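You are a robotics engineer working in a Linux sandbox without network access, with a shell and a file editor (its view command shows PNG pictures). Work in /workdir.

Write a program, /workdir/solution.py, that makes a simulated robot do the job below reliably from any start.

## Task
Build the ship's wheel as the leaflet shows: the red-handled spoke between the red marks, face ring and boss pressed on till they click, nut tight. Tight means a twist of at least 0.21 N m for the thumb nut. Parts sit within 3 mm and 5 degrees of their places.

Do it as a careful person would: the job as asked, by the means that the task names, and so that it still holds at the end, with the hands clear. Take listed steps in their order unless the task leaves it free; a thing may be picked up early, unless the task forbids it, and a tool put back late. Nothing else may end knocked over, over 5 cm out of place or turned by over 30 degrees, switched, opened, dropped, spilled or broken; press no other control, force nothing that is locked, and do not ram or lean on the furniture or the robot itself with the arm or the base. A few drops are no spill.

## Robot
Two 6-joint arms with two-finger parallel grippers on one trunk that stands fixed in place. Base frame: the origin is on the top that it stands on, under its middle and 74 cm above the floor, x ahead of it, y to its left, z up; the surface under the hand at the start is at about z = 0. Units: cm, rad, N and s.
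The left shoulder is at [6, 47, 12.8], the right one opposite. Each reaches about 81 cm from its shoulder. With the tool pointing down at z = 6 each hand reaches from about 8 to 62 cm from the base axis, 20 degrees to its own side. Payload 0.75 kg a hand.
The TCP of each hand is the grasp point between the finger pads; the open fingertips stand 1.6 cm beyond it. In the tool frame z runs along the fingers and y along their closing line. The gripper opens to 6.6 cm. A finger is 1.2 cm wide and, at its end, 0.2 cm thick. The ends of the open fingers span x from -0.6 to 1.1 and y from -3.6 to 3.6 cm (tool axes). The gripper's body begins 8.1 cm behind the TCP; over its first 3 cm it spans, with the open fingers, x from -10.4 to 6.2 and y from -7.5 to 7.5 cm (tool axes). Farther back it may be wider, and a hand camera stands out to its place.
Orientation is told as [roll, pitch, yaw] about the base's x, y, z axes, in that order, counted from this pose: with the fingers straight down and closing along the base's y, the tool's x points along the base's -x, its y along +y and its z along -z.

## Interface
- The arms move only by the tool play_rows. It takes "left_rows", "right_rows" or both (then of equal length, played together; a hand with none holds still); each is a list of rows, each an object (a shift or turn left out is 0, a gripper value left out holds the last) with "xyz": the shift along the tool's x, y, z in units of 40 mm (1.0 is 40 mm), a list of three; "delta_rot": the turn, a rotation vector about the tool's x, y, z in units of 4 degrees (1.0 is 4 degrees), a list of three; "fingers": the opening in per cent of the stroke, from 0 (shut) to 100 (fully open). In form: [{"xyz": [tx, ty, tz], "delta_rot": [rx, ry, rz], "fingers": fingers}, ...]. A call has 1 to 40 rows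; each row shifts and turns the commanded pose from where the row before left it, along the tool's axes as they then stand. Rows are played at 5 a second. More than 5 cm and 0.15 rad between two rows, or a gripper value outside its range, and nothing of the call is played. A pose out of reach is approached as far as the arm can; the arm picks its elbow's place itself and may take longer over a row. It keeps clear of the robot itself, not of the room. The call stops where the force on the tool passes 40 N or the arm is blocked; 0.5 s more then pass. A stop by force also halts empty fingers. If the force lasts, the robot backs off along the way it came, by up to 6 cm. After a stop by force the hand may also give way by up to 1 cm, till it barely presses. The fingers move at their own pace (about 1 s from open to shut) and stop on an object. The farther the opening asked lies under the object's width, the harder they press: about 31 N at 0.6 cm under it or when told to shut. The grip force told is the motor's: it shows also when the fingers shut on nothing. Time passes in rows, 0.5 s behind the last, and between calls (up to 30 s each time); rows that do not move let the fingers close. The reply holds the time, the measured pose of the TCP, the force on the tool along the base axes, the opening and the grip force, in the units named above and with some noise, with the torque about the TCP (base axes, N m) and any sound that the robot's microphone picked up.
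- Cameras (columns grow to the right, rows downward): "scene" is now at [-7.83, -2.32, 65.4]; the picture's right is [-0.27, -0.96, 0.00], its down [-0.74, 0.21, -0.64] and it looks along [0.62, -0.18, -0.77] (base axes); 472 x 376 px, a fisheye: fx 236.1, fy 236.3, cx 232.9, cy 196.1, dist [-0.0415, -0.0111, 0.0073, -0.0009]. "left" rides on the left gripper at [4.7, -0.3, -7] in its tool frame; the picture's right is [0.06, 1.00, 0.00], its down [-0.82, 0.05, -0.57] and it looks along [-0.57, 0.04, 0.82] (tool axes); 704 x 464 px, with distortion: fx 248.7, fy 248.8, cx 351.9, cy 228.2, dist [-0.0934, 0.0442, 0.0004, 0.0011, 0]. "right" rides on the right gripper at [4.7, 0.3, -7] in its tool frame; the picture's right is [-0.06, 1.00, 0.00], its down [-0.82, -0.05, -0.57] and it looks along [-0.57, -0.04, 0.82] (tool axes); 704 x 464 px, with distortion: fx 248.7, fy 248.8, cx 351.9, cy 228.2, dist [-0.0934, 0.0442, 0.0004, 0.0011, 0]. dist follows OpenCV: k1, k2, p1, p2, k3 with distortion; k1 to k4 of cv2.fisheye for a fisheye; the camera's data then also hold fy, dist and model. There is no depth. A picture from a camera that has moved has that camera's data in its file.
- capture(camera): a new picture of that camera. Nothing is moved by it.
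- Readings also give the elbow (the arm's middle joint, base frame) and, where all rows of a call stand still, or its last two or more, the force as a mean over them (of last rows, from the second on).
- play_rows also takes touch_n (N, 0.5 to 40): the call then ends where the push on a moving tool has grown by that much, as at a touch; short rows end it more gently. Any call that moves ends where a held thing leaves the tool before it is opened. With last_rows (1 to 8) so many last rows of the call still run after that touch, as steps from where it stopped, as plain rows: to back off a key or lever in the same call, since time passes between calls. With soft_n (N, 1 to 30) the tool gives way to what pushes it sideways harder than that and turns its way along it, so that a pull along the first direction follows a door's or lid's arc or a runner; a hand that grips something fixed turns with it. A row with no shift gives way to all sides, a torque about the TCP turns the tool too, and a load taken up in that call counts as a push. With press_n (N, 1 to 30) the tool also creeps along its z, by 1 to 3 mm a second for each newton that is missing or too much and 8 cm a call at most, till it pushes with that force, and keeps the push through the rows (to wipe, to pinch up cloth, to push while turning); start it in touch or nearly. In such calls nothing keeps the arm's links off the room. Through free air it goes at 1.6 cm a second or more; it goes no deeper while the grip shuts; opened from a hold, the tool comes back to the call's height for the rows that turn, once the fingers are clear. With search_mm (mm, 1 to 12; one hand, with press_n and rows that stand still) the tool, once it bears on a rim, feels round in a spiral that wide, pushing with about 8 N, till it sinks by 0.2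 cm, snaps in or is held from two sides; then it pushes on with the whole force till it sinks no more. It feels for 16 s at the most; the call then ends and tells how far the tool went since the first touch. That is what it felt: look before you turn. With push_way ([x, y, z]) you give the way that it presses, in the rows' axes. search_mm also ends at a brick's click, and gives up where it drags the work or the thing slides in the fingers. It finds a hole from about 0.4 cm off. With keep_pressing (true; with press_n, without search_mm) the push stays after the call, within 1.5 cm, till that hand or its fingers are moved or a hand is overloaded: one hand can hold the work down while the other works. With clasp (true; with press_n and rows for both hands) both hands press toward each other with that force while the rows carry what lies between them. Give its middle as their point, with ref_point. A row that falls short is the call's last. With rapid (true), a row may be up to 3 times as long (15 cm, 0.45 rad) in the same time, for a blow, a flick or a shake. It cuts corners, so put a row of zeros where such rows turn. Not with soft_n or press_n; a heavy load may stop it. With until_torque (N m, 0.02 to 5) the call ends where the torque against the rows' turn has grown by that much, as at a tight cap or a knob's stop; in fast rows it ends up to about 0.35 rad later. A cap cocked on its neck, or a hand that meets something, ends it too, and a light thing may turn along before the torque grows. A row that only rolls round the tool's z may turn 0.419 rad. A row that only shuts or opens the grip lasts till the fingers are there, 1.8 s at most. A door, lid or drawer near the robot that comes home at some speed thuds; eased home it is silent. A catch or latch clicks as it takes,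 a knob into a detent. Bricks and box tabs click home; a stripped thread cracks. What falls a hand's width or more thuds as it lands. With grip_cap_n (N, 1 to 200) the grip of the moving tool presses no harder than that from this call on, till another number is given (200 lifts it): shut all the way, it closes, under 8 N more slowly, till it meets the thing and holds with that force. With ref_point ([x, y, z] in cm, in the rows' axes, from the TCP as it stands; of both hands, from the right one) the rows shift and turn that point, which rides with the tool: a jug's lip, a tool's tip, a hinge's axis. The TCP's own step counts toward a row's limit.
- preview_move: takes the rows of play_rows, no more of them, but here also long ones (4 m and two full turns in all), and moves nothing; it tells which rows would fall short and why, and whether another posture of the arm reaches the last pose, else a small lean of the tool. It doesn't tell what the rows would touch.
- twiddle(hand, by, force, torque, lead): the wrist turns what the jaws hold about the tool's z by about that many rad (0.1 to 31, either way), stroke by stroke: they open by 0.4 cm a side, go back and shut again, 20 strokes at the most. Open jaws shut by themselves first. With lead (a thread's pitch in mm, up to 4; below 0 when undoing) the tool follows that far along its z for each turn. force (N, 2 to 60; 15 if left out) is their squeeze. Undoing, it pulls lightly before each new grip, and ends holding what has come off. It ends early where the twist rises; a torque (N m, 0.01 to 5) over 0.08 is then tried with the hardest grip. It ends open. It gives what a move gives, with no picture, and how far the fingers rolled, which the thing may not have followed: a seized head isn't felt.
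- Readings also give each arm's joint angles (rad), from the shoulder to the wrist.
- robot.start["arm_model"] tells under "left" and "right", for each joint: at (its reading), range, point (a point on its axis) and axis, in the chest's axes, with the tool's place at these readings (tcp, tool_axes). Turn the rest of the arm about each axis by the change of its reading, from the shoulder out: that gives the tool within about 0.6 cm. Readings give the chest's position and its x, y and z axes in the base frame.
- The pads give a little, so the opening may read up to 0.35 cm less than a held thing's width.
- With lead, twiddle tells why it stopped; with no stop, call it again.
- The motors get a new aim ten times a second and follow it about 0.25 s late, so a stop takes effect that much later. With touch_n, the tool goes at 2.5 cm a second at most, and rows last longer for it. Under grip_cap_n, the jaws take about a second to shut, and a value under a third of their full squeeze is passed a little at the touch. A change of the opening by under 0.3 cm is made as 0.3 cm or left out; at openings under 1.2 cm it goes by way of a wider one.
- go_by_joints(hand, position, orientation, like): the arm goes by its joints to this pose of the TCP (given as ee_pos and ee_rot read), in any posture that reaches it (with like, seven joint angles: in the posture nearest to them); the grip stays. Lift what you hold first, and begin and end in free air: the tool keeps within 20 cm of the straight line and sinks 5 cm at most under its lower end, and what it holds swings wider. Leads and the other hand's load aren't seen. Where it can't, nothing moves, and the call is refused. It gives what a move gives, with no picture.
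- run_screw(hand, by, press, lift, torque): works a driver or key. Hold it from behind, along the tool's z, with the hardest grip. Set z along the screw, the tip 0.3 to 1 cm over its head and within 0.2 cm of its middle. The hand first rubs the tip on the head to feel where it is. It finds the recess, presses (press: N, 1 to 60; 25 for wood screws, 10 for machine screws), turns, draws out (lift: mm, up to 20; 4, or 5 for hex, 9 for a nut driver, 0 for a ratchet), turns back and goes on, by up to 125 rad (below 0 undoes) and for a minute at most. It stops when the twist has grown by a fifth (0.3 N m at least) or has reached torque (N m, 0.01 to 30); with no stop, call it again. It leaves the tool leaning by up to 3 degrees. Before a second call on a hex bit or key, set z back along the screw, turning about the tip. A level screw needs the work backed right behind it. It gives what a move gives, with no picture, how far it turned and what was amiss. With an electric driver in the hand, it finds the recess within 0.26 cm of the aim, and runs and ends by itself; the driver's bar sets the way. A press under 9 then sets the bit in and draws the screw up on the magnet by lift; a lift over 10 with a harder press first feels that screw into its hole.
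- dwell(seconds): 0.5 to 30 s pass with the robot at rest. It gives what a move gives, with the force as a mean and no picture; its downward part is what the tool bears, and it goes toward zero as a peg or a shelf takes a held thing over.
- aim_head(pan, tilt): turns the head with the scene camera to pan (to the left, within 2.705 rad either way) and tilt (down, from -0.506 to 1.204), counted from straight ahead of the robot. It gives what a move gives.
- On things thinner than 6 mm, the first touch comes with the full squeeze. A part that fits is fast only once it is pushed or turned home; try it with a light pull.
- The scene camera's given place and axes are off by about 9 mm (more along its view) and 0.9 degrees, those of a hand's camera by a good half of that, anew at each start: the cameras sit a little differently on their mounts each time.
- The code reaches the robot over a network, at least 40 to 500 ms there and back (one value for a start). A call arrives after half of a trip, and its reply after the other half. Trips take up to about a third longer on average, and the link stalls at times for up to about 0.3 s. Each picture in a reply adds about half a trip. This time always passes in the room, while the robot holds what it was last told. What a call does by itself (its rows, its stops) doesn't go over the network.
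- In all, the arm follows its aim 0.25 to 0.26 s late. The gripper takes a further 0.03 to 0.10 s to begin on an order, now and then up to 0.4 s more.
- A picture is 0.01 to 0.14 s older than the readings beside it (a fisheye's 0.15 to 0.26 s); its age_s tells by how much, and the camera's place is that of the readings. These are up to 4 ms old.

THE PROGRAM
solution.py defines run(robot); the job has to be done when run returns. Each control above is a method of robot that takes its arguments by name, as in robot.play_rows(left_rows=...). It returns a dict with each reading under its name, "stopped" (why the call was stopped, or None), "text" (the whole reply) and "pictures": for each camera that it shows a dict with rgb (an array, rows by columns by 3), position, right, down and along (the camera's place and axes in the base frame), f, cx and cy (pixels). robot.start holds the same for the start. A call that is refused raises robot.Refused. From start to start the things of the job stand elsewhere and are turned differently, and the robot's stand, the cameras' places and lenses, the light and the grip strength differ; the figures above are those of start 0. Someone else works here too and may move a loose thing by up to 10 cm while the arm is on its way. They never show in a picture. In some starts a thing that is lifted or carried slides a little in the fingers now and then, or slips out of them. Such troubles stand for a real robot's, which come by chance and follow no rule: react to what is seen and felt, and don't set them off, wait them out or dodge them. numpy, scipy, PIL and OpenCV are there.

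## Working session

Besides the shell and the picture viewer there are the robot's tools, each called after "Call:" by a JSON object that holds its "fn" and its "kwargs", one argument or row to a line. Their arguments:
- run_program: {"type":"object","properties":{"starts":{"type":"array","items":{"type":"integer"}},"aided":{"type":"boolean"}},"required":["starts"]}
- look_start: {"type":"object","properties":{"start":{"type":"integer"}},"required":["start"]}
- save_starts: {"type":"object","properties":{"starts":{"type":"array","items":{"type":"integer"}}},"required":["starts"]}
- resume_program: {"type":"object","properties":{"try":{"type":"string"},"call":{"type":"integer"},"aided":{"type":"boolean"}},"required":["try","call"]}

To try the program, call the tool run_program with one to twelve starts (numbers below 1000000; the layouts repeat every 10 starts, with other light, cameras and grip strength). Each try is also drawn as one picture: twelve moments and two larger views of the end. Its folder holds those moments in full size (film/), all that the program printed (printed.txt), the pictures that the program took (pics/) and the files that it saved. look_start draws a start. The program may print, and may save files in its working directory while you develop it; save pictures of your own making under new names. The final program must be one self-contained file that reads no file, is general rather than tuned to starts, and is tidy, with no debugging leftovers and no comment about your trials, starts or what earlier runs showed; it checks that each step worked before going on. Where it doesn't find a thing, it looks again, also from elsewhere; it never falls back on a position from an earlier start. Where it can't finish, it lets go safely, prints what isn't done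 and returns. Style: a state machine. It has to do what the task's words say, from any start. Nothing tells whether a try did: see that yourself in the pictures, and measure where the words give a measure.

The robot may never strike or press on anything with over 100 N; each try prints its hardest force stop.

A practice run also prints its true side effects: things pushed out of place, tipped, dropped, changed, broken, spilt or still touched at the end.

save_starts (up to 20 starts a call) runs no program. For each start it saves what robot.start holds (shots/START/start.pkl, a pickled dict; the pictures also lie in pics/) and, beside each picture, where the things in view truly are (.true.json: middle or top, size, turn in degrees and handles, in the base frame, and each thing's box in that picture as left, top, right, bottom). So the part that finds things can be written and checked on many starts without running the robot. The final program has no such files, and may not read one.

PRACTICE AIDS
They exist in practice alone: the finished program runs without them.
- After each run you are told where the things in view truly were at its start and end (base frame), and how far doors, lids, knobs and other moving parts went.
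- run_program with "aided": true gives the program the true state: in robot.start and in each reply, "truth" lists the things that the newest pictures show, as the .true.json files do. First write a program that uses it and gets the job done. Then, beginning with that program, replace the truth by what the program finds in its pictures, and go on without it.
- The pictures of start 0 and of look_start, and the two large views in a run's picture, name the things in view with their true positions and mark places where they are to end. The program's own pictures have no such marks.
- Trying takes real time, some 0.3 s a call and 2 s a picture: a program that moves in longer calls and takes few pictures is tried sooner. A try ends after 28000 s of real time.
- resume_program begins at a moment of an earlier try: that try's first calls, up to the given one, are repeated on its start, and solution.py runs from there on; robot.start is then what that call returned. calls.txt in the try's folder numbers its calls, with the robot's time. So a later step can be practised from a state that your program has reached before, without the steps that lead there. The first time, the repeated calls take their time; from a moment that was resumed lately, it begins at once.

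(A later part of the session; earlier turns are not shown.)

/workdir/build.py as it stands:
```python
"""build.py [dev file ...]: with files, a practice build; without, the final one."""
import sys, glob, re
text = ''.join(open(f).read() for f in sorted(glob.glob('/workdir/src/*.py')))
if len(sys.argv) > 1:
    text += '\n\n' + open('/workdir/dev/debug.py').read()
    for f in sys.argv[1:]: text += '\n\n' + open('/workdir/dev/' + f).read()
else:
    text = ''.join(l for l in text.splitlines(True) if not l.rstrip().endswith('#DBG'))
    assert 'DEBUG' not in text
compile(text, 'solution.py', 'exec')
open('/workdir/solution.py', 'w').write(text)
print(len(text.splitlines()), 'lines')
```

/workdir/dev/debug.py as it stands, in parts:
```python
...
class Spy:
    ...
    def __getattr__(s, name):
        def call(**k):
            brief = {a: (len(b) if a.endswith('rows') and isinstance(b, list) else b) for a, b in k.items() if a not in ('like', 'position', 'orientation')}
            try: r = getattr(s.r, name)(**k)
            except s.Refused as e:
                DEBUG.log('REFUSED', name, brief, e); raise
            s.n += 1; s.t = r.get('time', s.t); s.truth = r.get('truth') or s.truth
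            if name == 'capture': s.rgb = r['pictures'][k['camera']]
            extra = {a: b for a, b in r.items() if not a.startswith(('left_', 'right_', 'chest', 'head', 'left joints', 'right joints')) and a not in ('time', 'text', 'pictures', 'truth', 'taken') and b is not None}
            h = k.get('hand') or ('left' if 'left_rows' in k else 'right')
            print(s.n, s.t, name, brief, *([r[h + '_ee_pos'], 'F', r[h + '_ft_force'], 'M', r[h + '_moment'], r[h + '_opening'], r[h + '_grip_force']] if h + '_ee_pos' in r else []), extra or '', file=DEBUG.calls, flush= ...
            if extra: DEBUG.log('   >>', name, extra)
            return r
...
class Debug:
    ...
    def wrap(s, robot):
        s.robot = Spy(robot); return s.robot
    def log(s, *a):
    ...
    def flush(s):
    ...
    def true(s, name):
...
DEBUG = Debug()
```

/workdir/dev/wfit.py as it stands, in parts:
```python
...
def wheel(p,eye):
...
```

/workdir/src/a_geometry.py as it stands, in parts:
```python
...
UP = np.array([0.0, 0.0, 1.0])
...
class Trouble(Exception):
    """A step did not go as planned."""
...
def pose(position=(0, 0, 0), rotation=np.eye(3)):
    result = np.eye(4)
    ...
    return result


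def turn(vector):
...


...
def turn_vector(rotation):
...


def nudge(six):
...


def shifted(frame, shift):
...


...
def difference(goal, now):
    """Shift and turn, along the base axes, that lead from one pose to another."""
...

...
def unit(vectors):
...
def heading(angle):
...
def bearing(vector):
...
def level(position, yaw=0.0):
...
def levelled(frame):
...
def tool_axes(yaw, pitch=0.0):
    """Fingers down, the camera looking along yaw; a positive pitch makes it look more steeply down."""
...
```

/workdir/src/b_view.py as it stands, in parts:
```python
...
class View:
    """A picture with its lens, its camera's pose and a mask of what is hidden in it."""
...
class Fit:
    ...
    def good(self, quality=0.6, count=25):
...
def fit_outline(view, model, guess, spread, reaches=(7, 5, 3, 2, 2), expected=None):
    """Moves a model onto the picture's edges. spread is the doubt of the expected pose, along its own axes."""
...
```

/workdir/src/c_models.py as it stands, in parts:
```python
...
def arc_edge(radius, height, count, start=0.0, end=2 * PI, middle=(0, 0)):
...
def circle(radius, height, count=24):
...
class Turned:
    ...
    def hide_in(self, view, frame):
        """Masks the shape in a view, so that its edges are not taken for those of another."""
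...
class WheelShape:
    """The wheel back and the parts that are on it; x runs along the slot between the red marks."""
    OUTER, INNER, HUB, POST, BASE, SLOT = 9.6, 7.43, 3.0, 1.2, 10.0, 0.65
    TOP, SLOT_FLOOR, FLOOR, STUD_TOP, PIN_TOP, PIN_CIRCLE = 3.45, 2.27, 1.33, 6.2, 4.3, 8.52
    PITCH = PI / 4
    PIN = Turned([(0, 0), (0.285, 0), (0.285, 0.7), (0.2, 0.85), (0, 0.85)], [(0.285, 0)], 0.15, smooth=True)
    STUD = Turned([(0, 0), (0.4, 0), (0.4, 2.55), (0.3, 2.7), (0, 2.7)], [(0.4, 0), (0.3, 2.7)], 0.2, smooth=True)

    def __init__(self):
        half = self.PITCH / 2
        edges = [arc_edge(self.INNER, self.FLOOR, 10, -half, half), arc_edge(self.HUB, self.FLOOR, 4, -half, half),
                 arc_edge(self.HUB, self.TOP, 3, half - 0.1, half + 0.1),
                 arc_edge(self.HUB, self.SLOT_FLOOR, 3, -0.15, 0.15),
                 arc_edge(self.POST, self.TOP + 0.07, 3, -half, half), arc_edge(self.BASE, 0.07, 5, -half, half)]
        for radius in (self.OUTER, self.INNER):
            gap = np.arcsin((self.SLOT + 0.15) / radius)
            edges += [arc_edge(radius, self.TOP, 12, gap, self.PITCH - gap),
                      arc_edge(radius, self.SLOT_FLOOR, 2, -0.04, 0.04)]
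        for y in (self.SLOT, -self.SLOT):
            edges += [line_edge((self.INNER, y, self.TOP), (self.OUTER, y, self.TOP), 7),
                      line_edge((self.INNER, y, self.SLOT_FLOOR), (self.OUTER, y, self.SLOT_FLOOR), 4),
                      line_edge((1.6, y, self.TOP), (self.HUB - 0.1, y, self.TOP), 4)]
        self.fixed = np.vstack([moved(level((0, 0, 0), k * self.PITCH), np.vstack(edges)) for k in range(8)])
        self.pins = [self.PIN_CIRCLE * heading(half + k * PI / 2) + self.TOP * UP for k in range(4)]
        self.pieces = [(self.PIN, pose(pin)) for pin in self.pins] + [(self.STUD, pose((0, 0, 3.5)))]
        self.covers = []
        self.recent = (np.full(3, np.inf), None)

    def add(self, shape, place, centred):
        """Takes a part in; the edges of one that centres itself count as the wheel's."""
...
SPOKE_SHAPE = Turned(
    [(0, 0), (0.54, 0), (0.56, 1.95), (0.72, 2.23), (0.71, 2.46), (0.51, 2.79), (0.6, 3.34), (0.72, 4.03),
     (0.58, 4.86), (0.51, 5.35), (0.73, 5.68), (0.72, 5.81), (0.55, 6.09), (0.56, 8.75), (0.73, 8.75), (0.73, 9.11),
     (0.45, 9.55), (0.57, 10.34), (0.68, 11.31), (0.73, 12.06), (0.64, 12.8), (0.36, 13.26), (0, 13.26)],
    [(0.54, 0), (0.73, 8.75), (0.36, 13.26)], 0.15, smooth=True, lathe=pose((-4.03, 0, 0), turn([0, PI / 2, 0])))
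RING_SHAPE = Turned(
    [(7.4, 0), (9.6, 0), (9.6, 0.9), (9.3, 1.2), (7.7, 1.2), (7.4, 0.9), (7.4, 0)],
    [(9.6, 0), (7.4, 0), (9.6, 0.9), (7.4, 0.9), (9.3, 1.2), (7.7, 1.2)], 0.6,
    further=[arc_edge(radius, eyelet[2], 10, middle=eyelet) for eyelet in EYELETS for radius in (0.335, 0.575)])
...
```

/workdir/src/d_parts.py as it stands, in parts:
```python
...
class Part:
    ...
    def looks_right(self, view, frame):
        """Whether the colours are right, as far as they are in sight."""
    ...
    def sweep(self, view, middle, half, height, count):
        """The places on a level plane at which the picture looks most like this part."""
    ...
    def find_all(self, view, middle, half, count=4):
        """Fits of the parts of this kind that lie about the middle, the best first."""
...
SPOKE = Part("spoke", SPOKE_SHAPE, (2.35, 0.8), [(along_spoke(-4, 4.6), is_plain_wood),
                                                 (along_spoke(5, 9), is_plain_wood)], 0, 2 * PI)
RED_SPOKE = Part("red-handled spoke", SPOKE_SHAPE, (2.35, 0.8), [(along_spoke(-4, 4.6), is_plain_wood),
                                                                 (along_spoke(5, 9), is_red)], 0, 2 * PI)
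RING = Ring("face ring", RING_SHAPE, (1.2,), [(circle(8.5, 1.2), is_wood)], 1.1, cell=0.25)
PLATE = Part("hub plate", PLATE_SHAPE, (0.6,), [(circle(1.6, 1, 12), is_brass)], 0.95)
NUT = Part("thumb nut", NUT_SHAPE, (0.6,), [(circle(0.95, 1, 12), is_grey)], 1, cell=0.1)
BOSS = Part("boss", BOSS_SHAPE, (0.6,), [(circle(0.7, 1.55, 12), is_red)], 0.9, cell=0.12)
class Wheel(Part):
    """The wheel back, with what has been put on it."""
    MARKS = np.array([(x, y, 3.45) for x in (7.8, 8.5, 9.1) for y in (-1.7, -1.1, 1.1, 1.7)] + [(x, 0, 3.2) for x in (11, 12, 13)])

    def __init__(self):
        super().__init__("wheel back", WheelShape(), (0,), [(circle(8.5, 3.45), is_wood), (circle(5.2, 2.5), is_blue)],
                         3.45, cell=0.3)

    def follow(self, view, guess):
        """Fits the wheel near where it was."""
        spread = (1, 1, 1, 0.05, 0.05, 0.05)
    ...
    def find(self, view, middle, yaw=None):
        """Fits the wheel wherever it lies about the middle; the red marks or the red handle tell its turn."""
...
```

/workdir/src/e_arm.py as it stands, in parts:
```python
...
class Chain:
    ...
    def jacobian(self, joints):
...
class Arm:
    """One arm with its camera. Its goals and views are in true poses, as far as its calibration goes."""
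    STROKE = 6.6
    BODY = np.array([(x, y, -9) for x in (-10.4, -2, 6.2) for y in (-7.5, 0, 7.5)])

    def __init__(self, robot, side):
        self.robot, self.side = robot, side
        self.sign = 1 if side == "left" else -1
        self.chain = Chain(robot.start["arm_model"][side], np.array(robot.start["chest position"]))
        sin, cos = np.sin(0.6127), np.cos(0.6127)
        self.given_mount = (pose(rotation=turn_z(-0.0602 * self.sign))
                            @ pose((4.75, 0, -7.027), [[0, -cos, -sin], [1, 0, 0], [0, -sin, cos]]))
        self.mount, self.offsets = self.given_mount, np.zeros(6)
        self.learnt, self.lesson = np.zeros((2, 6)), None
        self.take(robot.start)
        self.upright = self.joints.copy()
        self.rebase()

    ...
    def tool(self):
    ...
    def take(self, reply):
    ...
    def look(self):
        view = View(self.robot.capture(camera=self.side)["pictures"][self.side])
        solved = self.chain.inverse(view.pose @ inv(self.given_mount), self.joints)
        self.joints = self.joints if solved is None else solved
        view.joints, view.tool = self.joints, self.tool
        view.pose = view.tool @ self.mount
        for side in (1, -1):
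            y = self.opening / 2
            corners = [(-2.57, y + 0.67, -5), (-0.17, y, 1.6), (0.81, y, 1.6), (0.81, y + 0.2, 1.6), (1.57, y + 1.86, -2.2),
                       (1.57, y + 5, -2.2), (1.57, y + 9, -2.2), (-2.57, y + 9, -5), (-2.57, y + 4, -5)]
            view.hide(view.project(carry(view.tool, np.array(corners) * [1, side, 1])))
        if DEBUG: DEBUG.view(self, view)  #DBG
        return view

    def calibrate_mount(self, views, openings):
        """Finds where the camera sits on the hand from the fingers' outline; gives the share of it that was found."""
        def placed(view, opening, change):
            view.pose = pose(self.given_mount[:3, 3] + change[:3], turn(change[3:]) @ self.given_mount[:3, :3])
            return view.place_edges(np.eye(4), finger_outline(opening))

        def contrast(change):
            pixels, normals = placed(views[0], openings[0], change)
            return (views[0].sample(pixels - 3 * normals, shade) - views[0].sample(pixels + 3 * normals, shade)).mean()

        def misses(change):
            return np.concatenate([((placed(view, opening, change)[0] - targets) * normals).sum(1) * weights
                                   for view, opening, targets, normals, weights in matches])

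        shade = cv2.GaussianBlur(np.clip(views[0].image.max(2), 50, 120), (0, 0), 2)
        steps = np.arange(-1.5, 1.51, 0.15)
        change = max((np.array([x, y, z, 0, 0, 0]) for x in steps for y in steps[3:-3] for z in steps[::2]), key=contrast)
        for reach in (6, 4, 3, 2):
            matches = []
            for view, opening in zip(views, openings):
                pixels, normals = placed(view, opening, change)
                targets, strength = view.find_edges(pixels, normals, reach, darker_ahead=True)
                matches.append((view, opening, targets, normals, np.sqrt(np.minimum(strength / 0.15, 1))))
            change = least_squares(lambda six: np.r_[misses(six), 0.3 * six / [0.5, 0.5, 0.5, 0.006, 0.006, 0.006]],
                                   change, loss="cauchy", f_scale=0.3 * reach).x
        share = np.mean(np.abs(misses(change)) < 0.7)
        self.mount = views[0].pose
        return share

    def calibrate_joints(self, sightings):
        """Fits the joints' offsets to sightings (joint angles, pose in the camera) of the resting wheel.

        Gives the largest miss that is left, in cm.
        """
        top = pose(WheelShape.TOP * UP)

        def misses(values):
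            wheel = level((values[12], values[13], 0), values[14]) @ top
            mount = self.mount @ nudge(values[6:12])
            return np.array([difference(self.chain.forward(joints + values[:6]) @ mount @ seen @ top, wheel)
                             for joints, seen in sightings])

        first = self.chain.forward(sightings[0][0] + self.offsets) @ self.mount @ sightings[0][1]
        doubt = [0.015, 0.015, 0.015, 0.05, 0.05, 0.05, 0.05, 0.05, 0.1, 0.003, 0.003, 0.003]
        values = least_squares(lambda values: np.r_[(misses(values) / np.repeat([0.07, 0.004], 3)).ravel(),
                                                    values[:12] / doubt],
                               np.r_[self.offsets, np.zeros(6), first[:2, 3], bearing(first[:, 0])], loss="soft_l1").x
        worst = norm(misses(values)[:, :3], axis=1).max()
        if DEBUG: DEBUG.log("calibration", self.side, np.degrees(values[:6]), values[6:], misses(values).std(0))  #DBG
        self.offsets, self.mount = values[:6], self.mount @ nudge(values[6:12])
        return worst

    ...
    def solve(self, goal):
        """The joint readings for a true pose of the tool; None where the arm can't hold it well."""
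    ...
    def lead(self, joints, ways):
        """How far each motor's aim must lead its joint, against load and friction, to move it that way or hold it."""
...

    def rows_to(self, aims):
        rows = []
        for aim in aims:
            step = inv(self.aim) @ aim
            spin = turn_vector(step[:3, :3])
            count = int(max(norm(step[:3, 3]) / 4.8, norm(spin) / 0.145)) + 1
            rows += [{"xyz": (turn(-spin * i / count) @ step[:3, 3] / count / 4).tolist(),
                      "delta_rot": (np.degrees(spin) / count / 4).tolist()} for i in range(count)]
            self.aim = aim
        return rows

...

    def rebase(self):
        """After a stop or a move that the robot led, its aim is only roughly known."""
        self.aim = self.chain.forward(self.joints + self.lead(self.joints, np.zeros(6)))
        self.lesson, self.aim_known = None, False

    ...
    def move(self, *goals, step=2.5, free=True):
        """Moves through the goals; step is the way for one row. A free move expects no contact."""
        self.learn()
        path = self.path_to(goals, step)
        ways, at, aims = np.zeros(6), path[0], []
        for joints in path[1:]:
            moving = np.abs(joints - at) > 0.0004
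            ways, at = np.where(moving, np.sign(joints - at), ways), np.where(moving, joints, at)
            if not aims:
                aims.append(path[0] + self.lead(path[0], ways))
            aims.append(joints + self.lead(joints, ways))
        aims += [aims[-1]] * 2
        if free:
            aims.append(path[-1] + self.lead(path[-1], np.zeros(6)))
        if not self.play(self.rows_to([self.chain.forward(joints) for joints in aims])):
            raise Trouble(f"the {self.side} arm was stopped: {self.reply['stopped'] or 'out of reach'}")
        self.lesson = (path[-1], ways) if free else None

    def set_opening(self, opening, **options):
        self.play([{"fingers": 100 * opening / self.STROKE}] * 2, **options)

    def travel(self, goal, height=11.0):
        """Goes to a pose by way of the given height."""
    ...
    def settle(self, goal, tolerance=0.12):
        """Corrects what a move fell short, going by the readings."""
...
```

Call:
{"fn": "resume_program", "kwargs": {
  "try": "009_start10",
  "call": 294,
  "aided": true
}}

```text
start 10: the program ran to its end; ended at 665 s after 33 calls; force stops 0; side effects: none; picture: runs/010_start10/film.png
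truly, at the start (base frame, cm): wheel back middle [21.1, -0.9, 3.1], turned 152.0 degrees; red handled spoke middle [30.1, 30.9, 2.3], turned -87.0 degrees; spoke middle [30.3, 27.1, 2.3], turned -87.0 degrees; spoke middle [30.5, 23.3, 2.3], turned -87.0 degrees; spoke middle [29.2, 49.8, 2.3], turned -87.0 degrees; spoke middle [29.4, 46.0, 2.3], turned -87.0 degrees; spoke middle [29.5, 42.3, 2.3], turned -87.0 degrees; spoke middle [29.7, 38.5, 2.3], turned -87.0 degrees; spoke middle [29.9, 34.7, 2.3], turned -87.0 degrees; hub plate middle [28.6, -31.7, 1.4], turned -88.0 degrees; face ring middle [27.1, -30.9, 2.2], turned 16.0 degrees; thumb nut middle [33.8, -47.0, 1.4], turned -88.0 degrees; red boss middle [24.9, -49.0, 1.8], turned 179.0 degrees; leaflet middle [55.0, -2.3, 13.3], turned -91.0 degrees; wheel parts board middle [29.3, 36.6, 1.3], turned -87.0 degrees; wheel parts board middle [28.8, -35.7, 0.8], turned -88.0 degrees
truly, at the end (base frame, cm): wheel back middle [21.1, -0.9, 3.1], turned 152.0 degrees; red handled spoke middle [17.4, -7.8, 2.6], turned 152.0 degrees; spoke middle [14.2, 2.7, 2.6], turned 62.0 degrees; spoke middle [13.7, -3.1, 2.6], turned 106.0 degrees; spoke middle [24.9, 6.1, 2.6], turned -29.0 degrees; spoke middle [28.5, 1.3, 2.6], turned -73.0 degrees; spoke middle [23.4, -8.4, 2.6], turned -163.0 degrees; spoke middle [28.1, -4.7, 2.6], turned -118.0 degrees; spoke middle [18.8, 6.5, 2.6], turned 17.0 degrees; hub plate middle [28.6, -31.7, 1.4], turned -88.0 degrees; face ring middle [27.0, -31.0, 2.2], turned 16.0 degrees; thumb nut middle [33.8, -47.0, 1.4], turned -88.0 degrees; red boss middle [24.8, -49.0, 1.8], turned 179.0 degrees; wheel parts board middle [28.8, -35.7, 0.8], turned -88.0 degrees; leaflet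 middle [55.0, -2.3, 13.3], turned -91.0 degrees; wheel parts board middle [29.3, 36.5, 1.3], turned -87.0 degrees
```

```bash
cd /workdir/runs/010_start10; cut -c1-250 log.txt; head -5 mycalls.txt | cut -c1-200; wc -l calls.txt; sed -n '215,225p' calls.txt; sed -n '215,225p' ../009_start10/calls.txt; ls
```

```text
[4 607 v1] released 0.0 0.805 [-0.1  0.   0.  -0.  -0.   0. ] [{'name': 'face ring', 'centre': [27.0, -31.0, 2.2], 'size': [18.8, 18.8, 1.2], 'yaw': 16.0, 'tilt': 0, 'foot_top_z': [1.6, 2.8]}]
[19 633 v3] [0.17020931491083918, -0.3881857766391577, 0.9057265547242374] [0.62, 1.6, 19.19]
[20 636 v3] 5 [20.83, 7.94, 4.82] [-0.1, -0.84, 6.81] [21.77, -10.23, 5.65] [0.4, 1.34, 21.35]
[21 639 v3] 10 [20.82, 7.97, 4.82] [-0.4, 0.02, 13.3] [21.77, -10.23, 5.65] [0.22, 0.68, 22.42]
[22 641 v3] 15 [20.83, 7.97, 4.82] [0.45, -2.56, 19.07] [21.77, -10.23, 5.65] [-0.02, 0.33, 22.02]
[23 644 v3] 20 [20.82, 7.99, 4.82] [0.29, -2.01, 23.64] [21.77, -10.23, 5.65] [-0.15, 0.39, 21.27]
[24 647 v3] [20.63, 8.48, 7.55] [0.3, -0.6, -1.7]
[25 650 v3] [21.64, -10.68, 8.86] [0.1, -1.3, -1.2]
[33 664 v4] pressed 0.478 0.93 [-0.8 -0.  -8.9  0.1 -0.7 -0.3] [{'name': 'face ring', 'centre': [27.0, -31.0, 2.2], 'size': [18.8, 18.8, 1.2], 'yaw': 16.0, 'tilt': 0, 'foot_top_z': [1.6, 2.8]}]
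[33 664 v4] SAVED end
1 602.8 play_rows {'right_rows': 4} [20.9, -9.76, 5.63] F [-3.2, -8.8, 28.4] M [-0.25, 0.05, 0.02] 0.0 25.3 
2 604.5 play_rows {'right_rows': 2} [20.76, -9.79, 4.11] F [-0.9, 1.2, 2.4] M [0.09, 0.01, -0.03] 4.25 0.1 
3 607.0 play_rows {'right_rows': 9} [20.42, -10.02, 6.55] F [0.5, 0.6, -1.0] M [0.02, 0.01, 0.03] 4.25 0.0 
4 607.0 capture {'camera': 'left'} 
5 609.1 play_rows {'right_rows': 2} [20.43, -9.99, 6.57] F [0.1, 0.6, 0.3] M [-0.16, 0.01, 0.01] 0.0 25.8 
327 calls.txt
215 435.4 s play_rows
216 438.0 s play_rows
217 438.2 s capture
218 441.4 s play_rows
219 446.3 s play_rows
220 447.4 s go_by_joints
221 449.3 s play_rows
222 450.2 s go_by_joints
223 452.1 s play_rows
224 453.6 s play_rows
225 453.8 s capture
215 435.4 s play_rows
216 438.0 s play_rows
217 438.2 s capture
218 441.4 s play_rows
219 446.3 s play_rows
220 447.4 s go_by_joints
221 449.3 s play_rows
222 450.2 s go_by_joints
223 452.1 s play_rows
224 453.6 s play_rows
225 453.8 s capture
calls.txt
end.pkl
film
film.png
lessons.txt
log.txt
mycalls.txt
pics
printed.txt
solution.py
v
```

View /workdir/runs/010_start10/film.png

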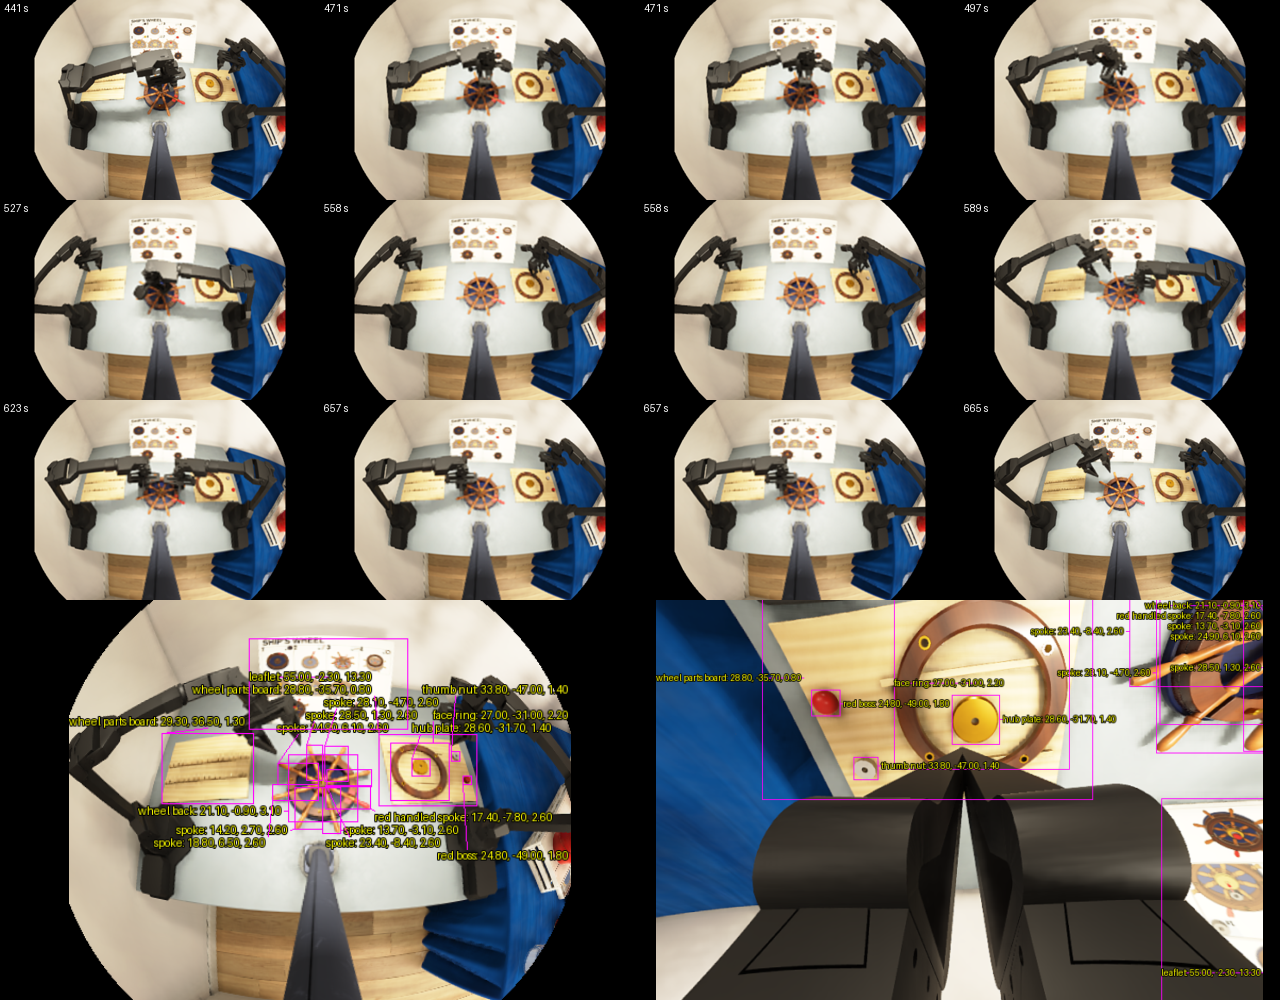

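```bash
cd /workdir; python3 - <<'E'
s=open('src/c_models.py').read()
s=s.replace("3.45, 2.27, 1.33, 6.2, 4.3, 8.52","3.25, 2.07, 1.13, 6.0, 4.1, 8.52").replace("arc_edge(self.BASE, 0.07, 5","arc_edge(self.BASE, -0.1, 5").replace("pose((0, 0, 3.5))","pose((0, 0, 3.3))")
open('src/c_models.py','w').write(s)
s=open('src/d_parts.py').read()
s=s.replace("3.45","3.25").replace("(x, 0, 3.2)","(x, 0, 3.0)").replace("circle(5.2, 2.5)","circle(5.2, 2.3)")
open('src/d_parts.py','w').write(s)
s=open('src/e_arm.py').read()
s=s.replace("    BODY = np.array([(x, y, -9) for x in (-10.4, -2, 6.2) for y in (-7.5, 0, 7.5)])\n","""    STIFFNESS = np.array([97.0, 69.0, 100.0, 30.0, 40.0, 10.0])
    BODY = np.array([(-10.4, 0, -9), (6.2, 0, -8)] + [(x, y, -9) for x in (-3, 3) for y in (-7.5, 0, 7.5)])
""")
s=s.replace("self.mount, self.offsets = self.given_mount, np.zeros(6)","self.mount = self.finger_mount = self.given_mount\n        self.offsets = np.zeros(6)")
s=s.replace("        self.mount = views[0].pose\n","        self.mount = self.finger_mount = views[0].pose\n")
s=s.replace("mount = self.mount @ nudge(values[6:12])\n            return","mount = self.finger_mount @ nudge(values[6:12])\n            return").replace("values[:6], self.mount @ nudge(values[6:12])","values[:6], self.finger_mount @ nudge(values[6:12])")
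old=s[s.index("    def rows_to("):s.index("    def rebase(")]
new='''    def rows_to(self, aims, least=1):
        """Rows that lead the motors' aim through the given joint angles, at least so many for each."""
        rows = []
        for aim in map(self.chain.forward, aims):
            step = inv(self.aim) @ aim
            spin = turn_vector(step[:3, :3])
            count = max(least, int(max(norm(step[:3, 3]) / 4.8, norm(spin) / 0.145)) + 1)
            rows += [{"xyz": (turn(-spin * i / count) @ step[:3, 3] / count / 4).tolist(),
                      "delta_rot": (np.degrees(spin) / count / 4).tolist()} for i in range(count)]
            self.aim = aim
        return rows

    def rows_to_push(self, force, count):
        """Rows that bring the tool's push on what it rests on to that many newtons, straight down."""
        give = self.chain.jacobian(self.joints)[:3].T @ (-force * UP) / 100 / self.STIFFNESS
        self.lesson = None
        return self.rows_to([self.joints + self.lead(self.joints, np.clip(give / 0.01, -1, 1)) + give], count)

'''
s=s.replace(old,new)
s=s.replace('''        if not self.play(self.rows_to([self.chain.forward(joints) for joints in aims])):
            raise Trouble(f"the {self.side} arm was stopped: {self.reply['stopped'] or 'out of reach'}")
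''','''        play({self: self.rows_to(aims)})
''')
s=s.replace('''self.play([{"fingers": 100 * opening / self.STROKE}] * 2, **options)''','''play({self: [{"fingers": 100 * opening / self.STROKE}] * 2}, **options)''')
s+='''

def play(rows, **options):
    """Plays rows, given by arm; tells whether a click was heard meanwhile."""
    clicked = False
    for first in range(0, max(map(len, rows.values())), 40):
        reply = next(iter(rows)).robot.play_rows(
            **{arm.side + "_rows": rows[arm][first:first + 40] for arm in rows}, **options)
        clicked |= "click" in reply["text"]
        stopped = reply["stopped"] or next((key for key in reply if "out of reach" in key), None)
        for arm in rows:
            arm.take(reply)
            if stopped:
                arm.rebase()
        if stopped:
            raise Trouble(f"a move was stopped: {stopped}")
    return clicked
'''
open('src/e_arm.py','w').write(s)
E
cat > src/f_job.py <<'E'


# ---------------------------------------------------------------- the job

class Step:
    """One part and its place on the wheel, with how it is handled.

    grasps: (pose of the tool on the part, cost). turns: turns about its z that leave the part's place the same.
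    width: the opening at which it is held. gape: the opening around it. hover: the height over its place at
    which it is lined up. play: how far it may shift and turn in the fingers, along its own axes.
    """

    def __init__(self, part, place, grasps, turns, width, gape, hover, play):
        self.part, self.place, self.grasps, self.turns = part, place, grasps, turns
        self.width, self.gape, self.hover, self.play = width, gape, hover, np.array(play)


def grasp_at(point, yaw, pitch=0.0):
    """The tool's pose with the middle of its fingertips at a point."""
    axes = tool_axes(yaw, pitch)
    return pose(point - 1.6 * axes[:, 2], axes)


def leaflet_steps():
    clock = np.arange(12) * PI / 6
    round_play = (0.15, 0.15, 0.1, 0.03, 0.03, 0.001)

    def round_grasps(height, pitches):
        return [(grasp_at(height * UP, yaw, pitch), 2 * abs(pitch)) for yaw in clock for pitch in pitches]

    spoke_grasps = [(grasp_at(-0.8 * UP, yaw, pitch), abs(pitch) + 0.05 * yaw)
                    for yaw in (0, PI) for pitch in (0, 0.15, -0.15, 0.3, -0.3)]
    ring_grasps = [(grasp_at(eyelet * [1, 1, 0] + 0.05 * UP, bearing(eyelet) + side), 0)
                   for eyelet in EYELETS for side in (PI / 2, -PI / 2)]
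    spokes = [Step(SPOKE if k else RED_SPOKE, level(5.33 * heading(k * PI / 4) + 2.63 * UP, k * PI / 4), spoke_grasps,
                   [0], 1.25, 3.2, 1.6, (0.3, 0.1, 0.05, 0.001, 0.05, 0.02)) for k in range(8)]
    return spokes + [
        Step(RING, level(3.25 * UP, PI / 8), ring_grasps, clock[::3], 2.0, 4.4, 1.4, (1, 1, 1, 0.1, 0.1, 0.1)),
        Step(PLATE, pose(3.3 * UP), round_grasps(0.15, (0, 0.25, -0.25)), clock, 5.3, 6.6, 3.3, round_play),
        Step(NUT, pose(4.3 * UP), round_grasps(0.2, (0,)), clock, 2.75, 4.8, 2.3, round_play),
        Step(BOSS, pose(5.3 * UP), round_grasps(0.15, (0, 0.25, -0.25)), clock, 2.4, 4.4, 1.3, round_play)]


def offset(place, frame):
    """Shift and turn of a frame from a place, along the place's axes."""
    away = inv(place) @ frame
    return np.r_[away[:3, 3], turn_vector(away[:3, :3])]


class Job:
    """The state machine. Each state is a method that returns the next one."""

    def __init__(self, robot):
        self.robot = robot
        self.left, self.right = Arm(robot, "left"), Arm(robot, "right")
        self.arm = self.left
        self.wheel, self.wheel_at = Wheel(), {}
        self.steps = leaflet_steps()
        self.lying = self.grasp = self.place = self.held = None

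    @property
    def step(self):
        return self.steps[0]

    @property
    def part(self):
        return self.step.part

    @property
    def other(self):
        return self.right if self.arm is self.left else self.left

    def run(self):
        state = self.find_wheel
        while state:
            if DEBUG: DEBUG.state(self, state)  #DBG
            state = state()

    # Room and reach

    def reachable(self, arm, goal):
        """The joint readings for a pose that the arm reaches with its hand clear of the trunk and the table."""
        body = carry(goal, Arm.BODY)
        return arm.solve(goal) if norm(body[:, :2], axis=1).min() > 7 and body[:, 2].min() > 6.5 else None

    def strain(self, arm, goal):
        """How awkward a pose and the way down to it are; infinite where they can't be had."""
        solved = [self.reachable(arm, shifted(goal, height * UP)) for height in (0, 4.5)]
        if solved[0] is None or solved[1] is None:
            return np.inf
        forward = carry(goal, Arm.BODY)[:, 0].max()
        return max(0, 0.85 - solved[1][2]) + 0.03 * abs(solved[0][5]) + 0.05 * max(0, forward - 46)

    def viewpoint(self, arm, target, distance, yaw):
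        """A pose in which the hand's camera has a target in sight above the fingers, or None."""
        away = unit((target - arm.shoulder) * [1, 1, 0])
        for lean in (0, 0.15, 0.3, 0.45, 0.6):
            axes = turn(np.cross(away, UP) * lean) @ tool_axes(yaw, 0.25)
            goal = pose(target - axes @ (distance * np.array([-0.33, 0, 0.94]) + arm.mount[:3, 3]), axes)
            if self.reachable(arm, goal) is not None and carry(goal, Arm.BODY)[:, 0].max() < 50:
                return goal
        return None

    def park(self, arm):
        if arm.tool[1, 3] * arm.sign < 28 or arm.tool[2, 3] < 16:
            arm.travel(pose((26, 33 * arm.sign, 20), tool_axes(0)), 16)

    def use(self, arm):
        self.arm = arm
        self.park(self.other)

    # The wheel

    def sight_wheel(self, arm, view):
        """Brings the wheel's pose up to date from a view."""
        before = self.wheel_at[arm]
        fit = self.wheel.follow(view, before)
        if not fit.good(0.6, 80):
            fit = self.wheel.find(view, before[:3, 3], bearing(before[:, 0]))
        if DEBUG: DEBUG.log("wheel", fit.quality, fit.count, DEBUG.mm(offset(before, fit.pose)))  #DBG
        if not fit.good(0.6, 80):
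            raise Trouble("the wheel is not where it was")
        change = inv(before) @ fit.pose
        if norm(change[:2, 3]) > 0.4 or abs(bearing(change[:, 0])) > 0.04:
            self.wheel_at = {one: at @ level(change[:3, 3] * [1, 1, 0], bearing(change[:, 0]))
                             for one, at in self.wheel_at.items()}
        self.wheel_at[arm] = fit.pose

    def find_wheel(self):
        scene = View(self.robot.start["pictures"]["scene"])
        self.wheel_at = dict.fromkeys((self.left, self.right), self.wheel.sweep(scene, (28, 0), 30, 0, 1)[0])
        return self.calibrate

    def calibrate(self):
        for arm in (self.right, self.left):
            self.use(arm)
            self.park(arm)
            views, openings = [], []
            for opening in (2.5, Arm.STROKE):
                arm.set_opening(opening)
                views.insert(0, arm.look())
                openings.insert(0, arm.opening)
            if arm.calibrate_mount(views, openings) < 0.7:
                raise Trouble("the fingers can't be made out")
            sightings, yaw_seen = [], None
            for yaw, distance in ((0, 26), (-1.5, 20), (-2.4, 16), (0.1, 14), (1.2, 18)):
                middle = self.wheel_at[arm][:3, 3]
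                goal = self.viewpoint(arm, middle + 3 * UP, distance, yaw * arm.sign)
                if goal is not None:
                    arm.travel(goal, 14)
                    view = arm.look()
                    fit = self.wheel.find(view, middle, yaw_seen)
                    if fit.good():
                        sightings.append((view.joints, inv(view.pose) @ fit.pose))
                        worst = arm.calibrate_joints(sightings)
                        self.wheel_at[arm] = arm.tool @ arm.mount @ sightings[-1][1]
                        yaw_seen = bearing(self.wheel_at[arm][:, 0])
                        if DEBUG: DEBUG.log("sighting", arm.side, fit.quality, worst, self.wheel_at[arm][:3, 3])  #DBG
        return self.find_part

    # Taking a part

    def find_part(self):
        if not self.steps:
            return self.finish
        arm = self.left if self.part.shape is SPOKE_SHAPE else self.right
        self.use(arm)
        arm.set_opening(Arm.STROKE)
        for x, y in ((31, 36), (30, 46), (40, 24), (20, 24)):
            target = np.array([x, y * arm.sign, 2.0])
            arm.travel(self.viewpoint(arm, target, 28, 0))
            fits = self.part.find_all(arm.look(), target, 20, 6)
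            if DEBUG: DEBUG.log("found", [(round(float(f.quality), 2), f.pose[:3, 3].round(1).tolist()) for f in fits[:4]])  #DBG
            if fits:
                self.lying = levelled(fits[0].pose)
                return self.plan_grasp
        raise Trouble(f"the {self.part.name} can't be found")

    def plan_grasp(self):
        arm, step = self.arm, self.step
        places = [step.place @ level((0, 0, 0), angle) for angle in step.turns]
        options = []
        for grasp, cost in step.grasps:
            cost += self.strain(arm, self.lying @ grasp)
            if np.isfinite(cost):
                for place in places:
                    there = self.wheel_at[arm] @ place @ grasp
                    swing = abs(wrap(bearing(there[:, 0]) - bearing((self.lying @ grasp)[:, 0])))
                    options.append((cost + self.strain(arm, there) + 0.03 * swing
                                    + 0.1 * (self.part is RING) * -there[1, 3] * arm.sign, grasp, place))
        cost, self.grasp, self.place = min(options, key=lambda option: option[0], default=(np.inf, None, None))
        if not np.isfinite(cost):
            raise Trouble(f"the {self.part.name} is out of reach")
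        return self.approach

    def sight_lying(self, view):
        spread = (1, 1, 0.5, 0.03, 0.03, 0.1 if self.part.period else 0.001)
        if self.part is RING and norm(view.eye - self.lying[:3, 3]) < 19:
            fit = fit_outline(view, RING_SHAPE, self.lying, (0.2, 0.2, 0.1, 0.002, 0.002, 0.005), (3, 2, 2))
        else:
            fit = self.part.fit(view, [self.lying], spread, 12)
        if DEBUG: DEBUG.log("lying", fit.quality, fit.count, fit.pose[:3, 3], DEBUG.mm(offset(self.lying, fit.pose)))  #DBG
        if not (fit.good(0.55) and self.part.looks_right(view, fit.pose)):
            raise Trouble(f"the {self.part.name} is not where it was")
        self.lying = levelled(fit.pose)

    def approach(self):
        arm = self.arm
        if self.part is RING:
            arm.travel(self.viewpoint(arm, self.lying[:3, 3], 21, bearing(-(self.lying @ self.grasp)[:, 0])))
            self.sight_lying(arm.look())
        arm.travel(shifted(self.lying @ self.grasp, 4 * UP))
        arm.set_opening(self.step.gape)
        for _ in range(4):
            self.sight_lying(arm.look())
            over = shifted(self.lying @ self.grasp, 4 * UP)
            miss = difference(over, arm.tool)
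            if norm(miss[:2]) < 0.2 and abs(miss[5]) < 0.03:
                break
            arm.move(over)
        return self.grip

    def grip(self):
        arm, goal = self.arm, self.lying @ self.grasp
        arm.move(shifted(goal, 1.5 * UP), step=1)
        arm.settle(shifted(goal, 1.5 * UP), 0.15)
        arm.move(goal, step=0.5)
        arm.settle(goal)
        arm.set_opening(0)
        self.held = inv(arm.tool) @ self.lying
        self.held[1, 3] = inv(self.grasp)[1, 3]
        if DEBUG: DEBUG.log("gripped", arm.opening, DEBUG.mm(offset(inv(self.grasp), self.held)))  #DBG
        self.feel_held()
        arm.move(shifted(arm.tool, 3 * UP), step=1)
        self.feel_held()
        return self.carry

    def feel_held(self):
        if abs(self.arm.opening - self.step.width) > 0.35:
            raise Trouble(f"the {self.part.name} is not in the fingers")

    # Putting it on the wheel

    def goal(self, height):
        """The tool's pose for the held part to be that high over its place."""
        return self.wheel_at[self.arm] @ shifted(self.place, height * UP) @ inv(self.held)

    def watch_from_the_side(self, arm):
        axes = turn([-0.5 * arm.sign, 0, 0]) @ tool_axes(0, 0.25)
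        eye = self.wheel_at[arm][:3, 3] + 4 * UP - 24 * axes @ [-0.3, 0, 0.95]
        arm.set_opening(Arm.STROKE)
        arm.travel(pose(eye - axes @ arm.mount[:3, 3], axes), 16)

    def carry(self):
        if self.part is RING:
            self.watch_from_the_side(self.other)
            self.sight_wheel(self.other, self.other.look())
        self.arm.travel(self.goal(self.step.hover + 2.5))
        self.feel_held()
        return self.line_up

    def measure(self):
        """Sees the held part and the wheel in one picture; gives the part's offset from its place."""
        arm = self.arm
        self.feel_held()
        view = arm.look()
        if self.part is RING:
            eye = self.other
            view = eye.look()
            guess = self.wheel_at[eye] @ inv(self.wheel_at[arm]) @ arm.tool @ self.held
            fit = RING.fit(view, [guess], self.step.play, 12)
        else:
            eye = arm
            fit = fit_outline(view, self.part.shape, arm.tool @ self.held, self.step.play)
        if DEBUG: DEBUG.log("held", fit.quality, fit.count, DEBUG.mm(offset(inv(self.grasp), inv(arm.tool) @ self.wheel_at[arm] @ inv(self.wheel_at[eye]) @ fit.pose)))  #DBG
        if not fit.good(0.5):
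            raise Trouble(f"the {self.part.name} can't be made out in the fingers")
        self.part.shape.hide_in(view, fit.pose)
        self.sight_wheel(eye, view)
        on_wheel = inv(self.wheel_at[eye]) @ fit.pose
        self.held = inv(arm.tool) @ self.wheel_at[arm] @ on_wheel
        if DEBUG: DEBUG.log("  off", DEBUG.mm(offset(self.place, on_wheel)), DEBUG.brief(self.part))  #DBG
        return offset(self.place, on_wheel)

    def line_up(self):
        arm, hover = self.arm, self.step.hover
        self.measure()
        arm.move(self.goal(hover), step=1)
        for _ in range(8):
            miss = self.measure()
            spin = miss[5] if len(self.step.turns) < 12 else 0
            if norm(miss[:2]) < 0.07 and abs(miss[2] - hover) < 0.25 and norm([*miss[3:5], 2 * spin]) < 0.02:
                break
            arm.move(self.goal(hover))
        return self.lower

    def lower(self):
        arm = self.arm
        rest = {RING: 0.25, NUT: 1.6, BOSS: 0.3}.get(self.part, 0)
        arm.move(self.goal(rest - 0.2), step=0.35, free=False)
        miss = self.measure()
        if miss[2] > rest + 0.25:
            play({arm: arm.rows_to_push(4, 4) + arm.rows_to_push(4, 2)})
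            self.measure()
        return {RING: self.press_ring, NUT: self.screw_nut, BOSS: self.press_boss}.get(self.part, self.release)

    def let_go(self):
        arm = self.arm
        play({arm: arm.rows_to_push(0, 2)})
        arm.set_opening(min(self.step.width + 1.5, Arm.STROKE))
        arm.move(shifted(arm.tool, 4 * UP), step=1)

    def release(self):
        self.let_go()
        return self.check

    def press_ring(self):
        self.let_go()
        arms = (self.arm, self.other)
        for arm in arms:
            arm.set_opening(0)
            goal = grasp_at(self.wheel_at[arm][:3, 3] + [0, 8.5 * arm.sign, 4.7], 0)
            arm.travel(shifted(goal, UP))
            arm.settle(shifted(goal, UP))
            arm.move(shifted(goal, -0.3 * UP), step=0.5, free=False)
        for force in (5, 10, 15, 20, 25):
            clicked = play({arm: arm.rows_to_push(force, 5) + [{}] * 3 for arm in arms})
            if DEBUG: DEBUG.log("press", force, clicked, [(arm.tool[:3, 3], arm.reply[arm.side + "_ft_force"]) for arm in arms])  #DBG
            if clicked:
                break
        play({arm: arm.rows_to_push(0, 5) for arm in arms})
        for arm in arms:
            arm.move(shifted(arm.tool, 4 * UP), step=1)
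        self.use(self.arm)
        self.watch_from_the_side(self.arm)
        return self.check

    def screw_nut(self):
        arm = self.arm
        for by in (6.28, 12.56, 31, 31):
            arm.take(self.robot.twiddle(hand=arm.side, by=by, lead=2, torque=0.3))
            if DEBUG: DEBUG.log("twiddle", arm.tool[:3, 3], arm.opening, DEBUG.brief(self.part)); arm.look(); DEBUG.log(DEBUG.brief(self.part), DEBUG.brief(self.wheel))  #DBG
        arm.rebase()
        self.let_go()
        return self.check

    def press_boss(self):
        arm = self.arm
        for force in (5, 10, 15, 20, 25):
            clicked = play({arm: arm.rows_to_push(force, 5) + [{}] * 3})
            if DEBUG: DEBUG.log("press", force, clicked, arm.tool[:3, 3], arm.reply[arm.side + "_ft_force"])  #DBG
            self.measure()
            if clicked:
                break
        return self.release

    def check(self):
        arm = self.arm
        view = arm.look()
        self.wheel.shape.add(self.part.shape, self.place, self.part.shape is not SPOKE_SHAPE)
        self.sight_wheel(arm, view)
        place = self.wheel_at[arm] @ self.place
        fit = self.part.fit(view, [place], (1, 1, 0.3, 0.03, 0.03, 0.1 if self.part.period else 0.001), 8)
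        if DEBUG: DEBUG.log("CHECK", self.part.name, fit.quality, DEBUG.mm(offset(place, fit.pose)), DEBUG.brief(self.part))  #DBG
        self.steps.pop(0)
        return self.find_part

    def finish(self):
        for arm in (self.arm, self.other):
            self.park(arm)
        print("The wheel is built.")
E
cat >> dev/debug.py <<'E'
def _mm(six): return np.r_[six[:3] * 10, np.degrees(six[3:])].round(1)
def _brief(part):
    name = {'boss': 'red boss', 'red-handled spoke': 'red handled spoke'}.get(part.name, part.name); w = DEBUG.true('wheel back')
    T = DEBUG.true(name)
    if name == 'spoke' and w: T = [t for t in T if norm(np.subtract(t['centre'], w[0]['centre'])) < 13 and abs(wrap(np.radians(t['yaw'] - w[0]['yaw']) - bearing(DEBUG.job.step.place[:, 0]))) < .35]
    return ' '.join('T%s %d/%d' % (np.round(np.array(t['centre']) - ([*w[0]['centre'][:2], 0] if w and name != 'wheel back' else 0), 1).tolist(), t['yaw'], t['tilt']) for t in T)
def _state(job, state):
    DEBUG.job = job; DEBUG.log('==', state.__name__, job.part.name if job.steps else '', len(job.steps), job.arm.side)
DEBUG.mm, DEBUG.brief, DEBUG.state = _mm, _brief, _state
E
cat > dev/x5.py <<'E'
def run(robot):
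    job = Job(DEBUG.wrap(robot)); job.steps = job.steps[8:]
    try: job.run()
    finally: DEBUG.flush()
E
python3 build.py x5.py
```

```text
1341 lines
```

Call:
{"fn": "run_program", "kwargs": {
  "starts": [1,13],
  "aided": true
}}

```text
start 1: the program crashed; ended at 199 s after 92 calls; force stops 1, the hardest at 41 N; side effects: none; picture: runs/011_start1/film.png
truly, at the start (base frame, cm): wheel back middle [24.8, 1.0, 3.1], turned 76.0 degrees; red handled spoke middle [37.0, 30.9, 2.3], turned -91.0 degrees; spoke middle [37.0, 27.1, 2.3], turned -91.0 degrees; spoke middle [36.9, 23.3, 2.3], turned -91.0 degrees; spoke middle [37.4, 49.9, 2.3], turned -91.0 degrees; spoke middle [37.3, 46.1, 2.3], turned -91.0 degrees; spoke middle [37.3, 42.3, 2.3], turned -91.0 degrees; spoke middle [37.2, 38.5, 2.3], turned -91.0 degrees; spoke middle [37.1, 34.7, 2.3], turned -91.0 degrees; hub plate middle [31.7, -29.7, 1.4], turned -92.0 degrees; face ring middle [31.7, -29.7, 2.2], turned -92.0 degrees; thumb nut middle [35.6, -46.4, 1.4], turned 76.0 degrees; red boss middle [28.2, -45.6, 1.8], turned -32.0 degrees; leaflet middle [58.9, -8.4, 13.3], turned -86.0 degrees; wheel parts board middle [31.6, -33.7, 0.8], turned -92.0 degrees; wheel parts board middle [36.6, 36.7, 1.3], turned -91.0 degrees
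truly, at the end (base frame, cm): wheel back middle [24.8, 1.0, 3.1], turned 76.0 degrees; red handled spoke middle [37.0, 30.9, 2.3], turned -91.0 degrees; spoke middle [37.0, 27.1, 2.3], turned -91.0 degrees; spoke middle [36.9, 23.3, 2.3], turned -91.0 degrees; spoke middle [37.4, 49.9, 2.3], turned -91.0 degrees; spoke middle [37.3, 46.1, 2.3], turned -91.0 degrees; spoke middle [37.3, 42.3, 2.3], turned -91.0 degrees; spoke middle [37.2, 38.5, 2.3], turned -91.0 degrees; spoke middle [37.1, 34.7, 2.3], turned -91.0 degrees; hub plate middle [31.7, -29.7, 1.4], turned -92.0 degrees; face ring middle [24.8, 1.0, 4.0], turned -103.0 degrees; thumb nut middle [35.6, -46.4, 1.4], turned 76.0 degrees; red boss middle [28.2, -45.6, 1.8], turned -32.0 degrees; wheel parts board middle [31.6, -33.7, 0.8], turned -92.0 degrees; wheel parts board middle [36.6, 36.7, 1.3], turned -91.0 degrees; leaflet middle [58.9, -8.4, 13.3], turned -86.0 degrees
Traceback (most recent call last):
  File "solution.py", line 1340, in run
    try: job.run()
         ~~~~~~~^^
  File "solution.py", line 990, in run
    state = state()
  File "solution.py", line 1240, in press_ring
    clicked = play({arm: arm.rows_to_push(force, 5) + [{}] * 3 for arm in arms})
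  File "solution.py", line 912, in play
    raise Trouble(f"a move was stopped: {stopped}")
<run_path>.Trouble: a move was stopped: stopped in row 6 (left hand): the force on the tool passed its limit at 41 N (the readings are from after the stop); the commanded pose is now the measured one

start 13: the program crashed; ended at 162 s after 81 calls; force stops 1, the hardest at 41 N; side effects: wheel ring is still touched; picture: runs/011_start13/film.png
truly, at the start (base frame, cm): wheel back middle [24.2, 0.2, 3.1], turned 138.0 degrees; red handled spoke middle [34.7, 27.6, 2.3], turned -81.0 degrees; spoke middle [35.2, 23.8, 2.3], turned -81.0 degrees; spoke middle [35.8, 20.0, 2.3], turned -81.0 degrees; spoke middle [31.8, 46.3, 2.3], turned -81.0 degrees; spoke middle [32.4, 42.6, 2.3], turned -81.0 degrees; spoke middle [33.0, 38.8, 2.3], turned -81.0 degrees; spoke middle [33.5, 35.1, 2.3], turned -81.0 degrees; spoke middle [34.1, 31.3, 2.3], turned -81.0 degrees; hub plate middle [20.1, -49.1, 1.4], turned 93.0 degrees; face ring middle [30.7, -27.6, 2.2], turned 91.0 degrees; thumb nut middle [35.2, -46.1, 1.4], turned -92.0 degrees; red boss middle [26.2, -45.8, 1.8], turned -92.0 degrees; wheel parts board middle [31.1, -34.5, 0.8], turned -92.0 degrees; leaflet middle [61.2, 8.3, 13.3], turned -91.0 degrees; wheel parts board middle [33.3, 33.2, 1.3], turned -81.0 degrees
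truly, at the end (base frame, cm): wheel back middle [24.2, 0.3, 3.1], turned 138.0 degrees; red handled spoke middle [34.7, 27.6, 2.3], turned -81.0 degrees; spoke middle [35.2, 23.8, 2.3], turned -81.0 degrees; spoke middle [35.8, 20.0, 2.3], turned -81.0 degrees; spoke middle [31.8, 46.3, 2.3], turned -81.0 degrees; spoke middle [32.4, 42.6, 2.3], turned -81.0 degrees; spoke middle [33.0, 38.8, 2.3], turned -81.0 degrees; spoke middle [33.5, 35.1, 2.3], turned -81.0 degrees; spoke middle [34.1, 31.3, 2.3], turned -81.0 degrees; hub plate middle [20.1, -49.1, 1.4], turned 93.0 degrees; face ring middle [24.2, 0.3, 4.0], turned 49.0 degrees; thumb nut middle [35.2, -46.1, 1.4], turned -92.0 degrees; red boss middle [26.2, -45.8, 1.8], turned -92.0 degrees; wheel parts board middle [33.3, 33.2, 1.3], turned -81.0 degrees; wheel parts board middle [31.1, -34.5, 0.8], turned -92.0 degrees; leaflet middle [61.2, 8.3, 13.3], turned -91.0 degrees
Traceback (most recent call last):
  File "solution.py", line 1340, in run
    try: job.run()
         ~~~~~~~^^
  File "solution.py", line 990, in run
    state = state()
  File "solution.py", line 1240, in press_ring
    clicked = play({arm: arm.rows_to_push(force, 5) + [{}] * 3 for arm in arms})
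  File "solution.py", line 912, in play
    raise Trouble(f"a move was stopped: {stopped}")
<run_path>.Trouble: a move was stopped: stopped in row 8 (right hand): the force on the tool passed its limit at 41 N (the readings are from after the stop); the commanded pose is now the measured one
```

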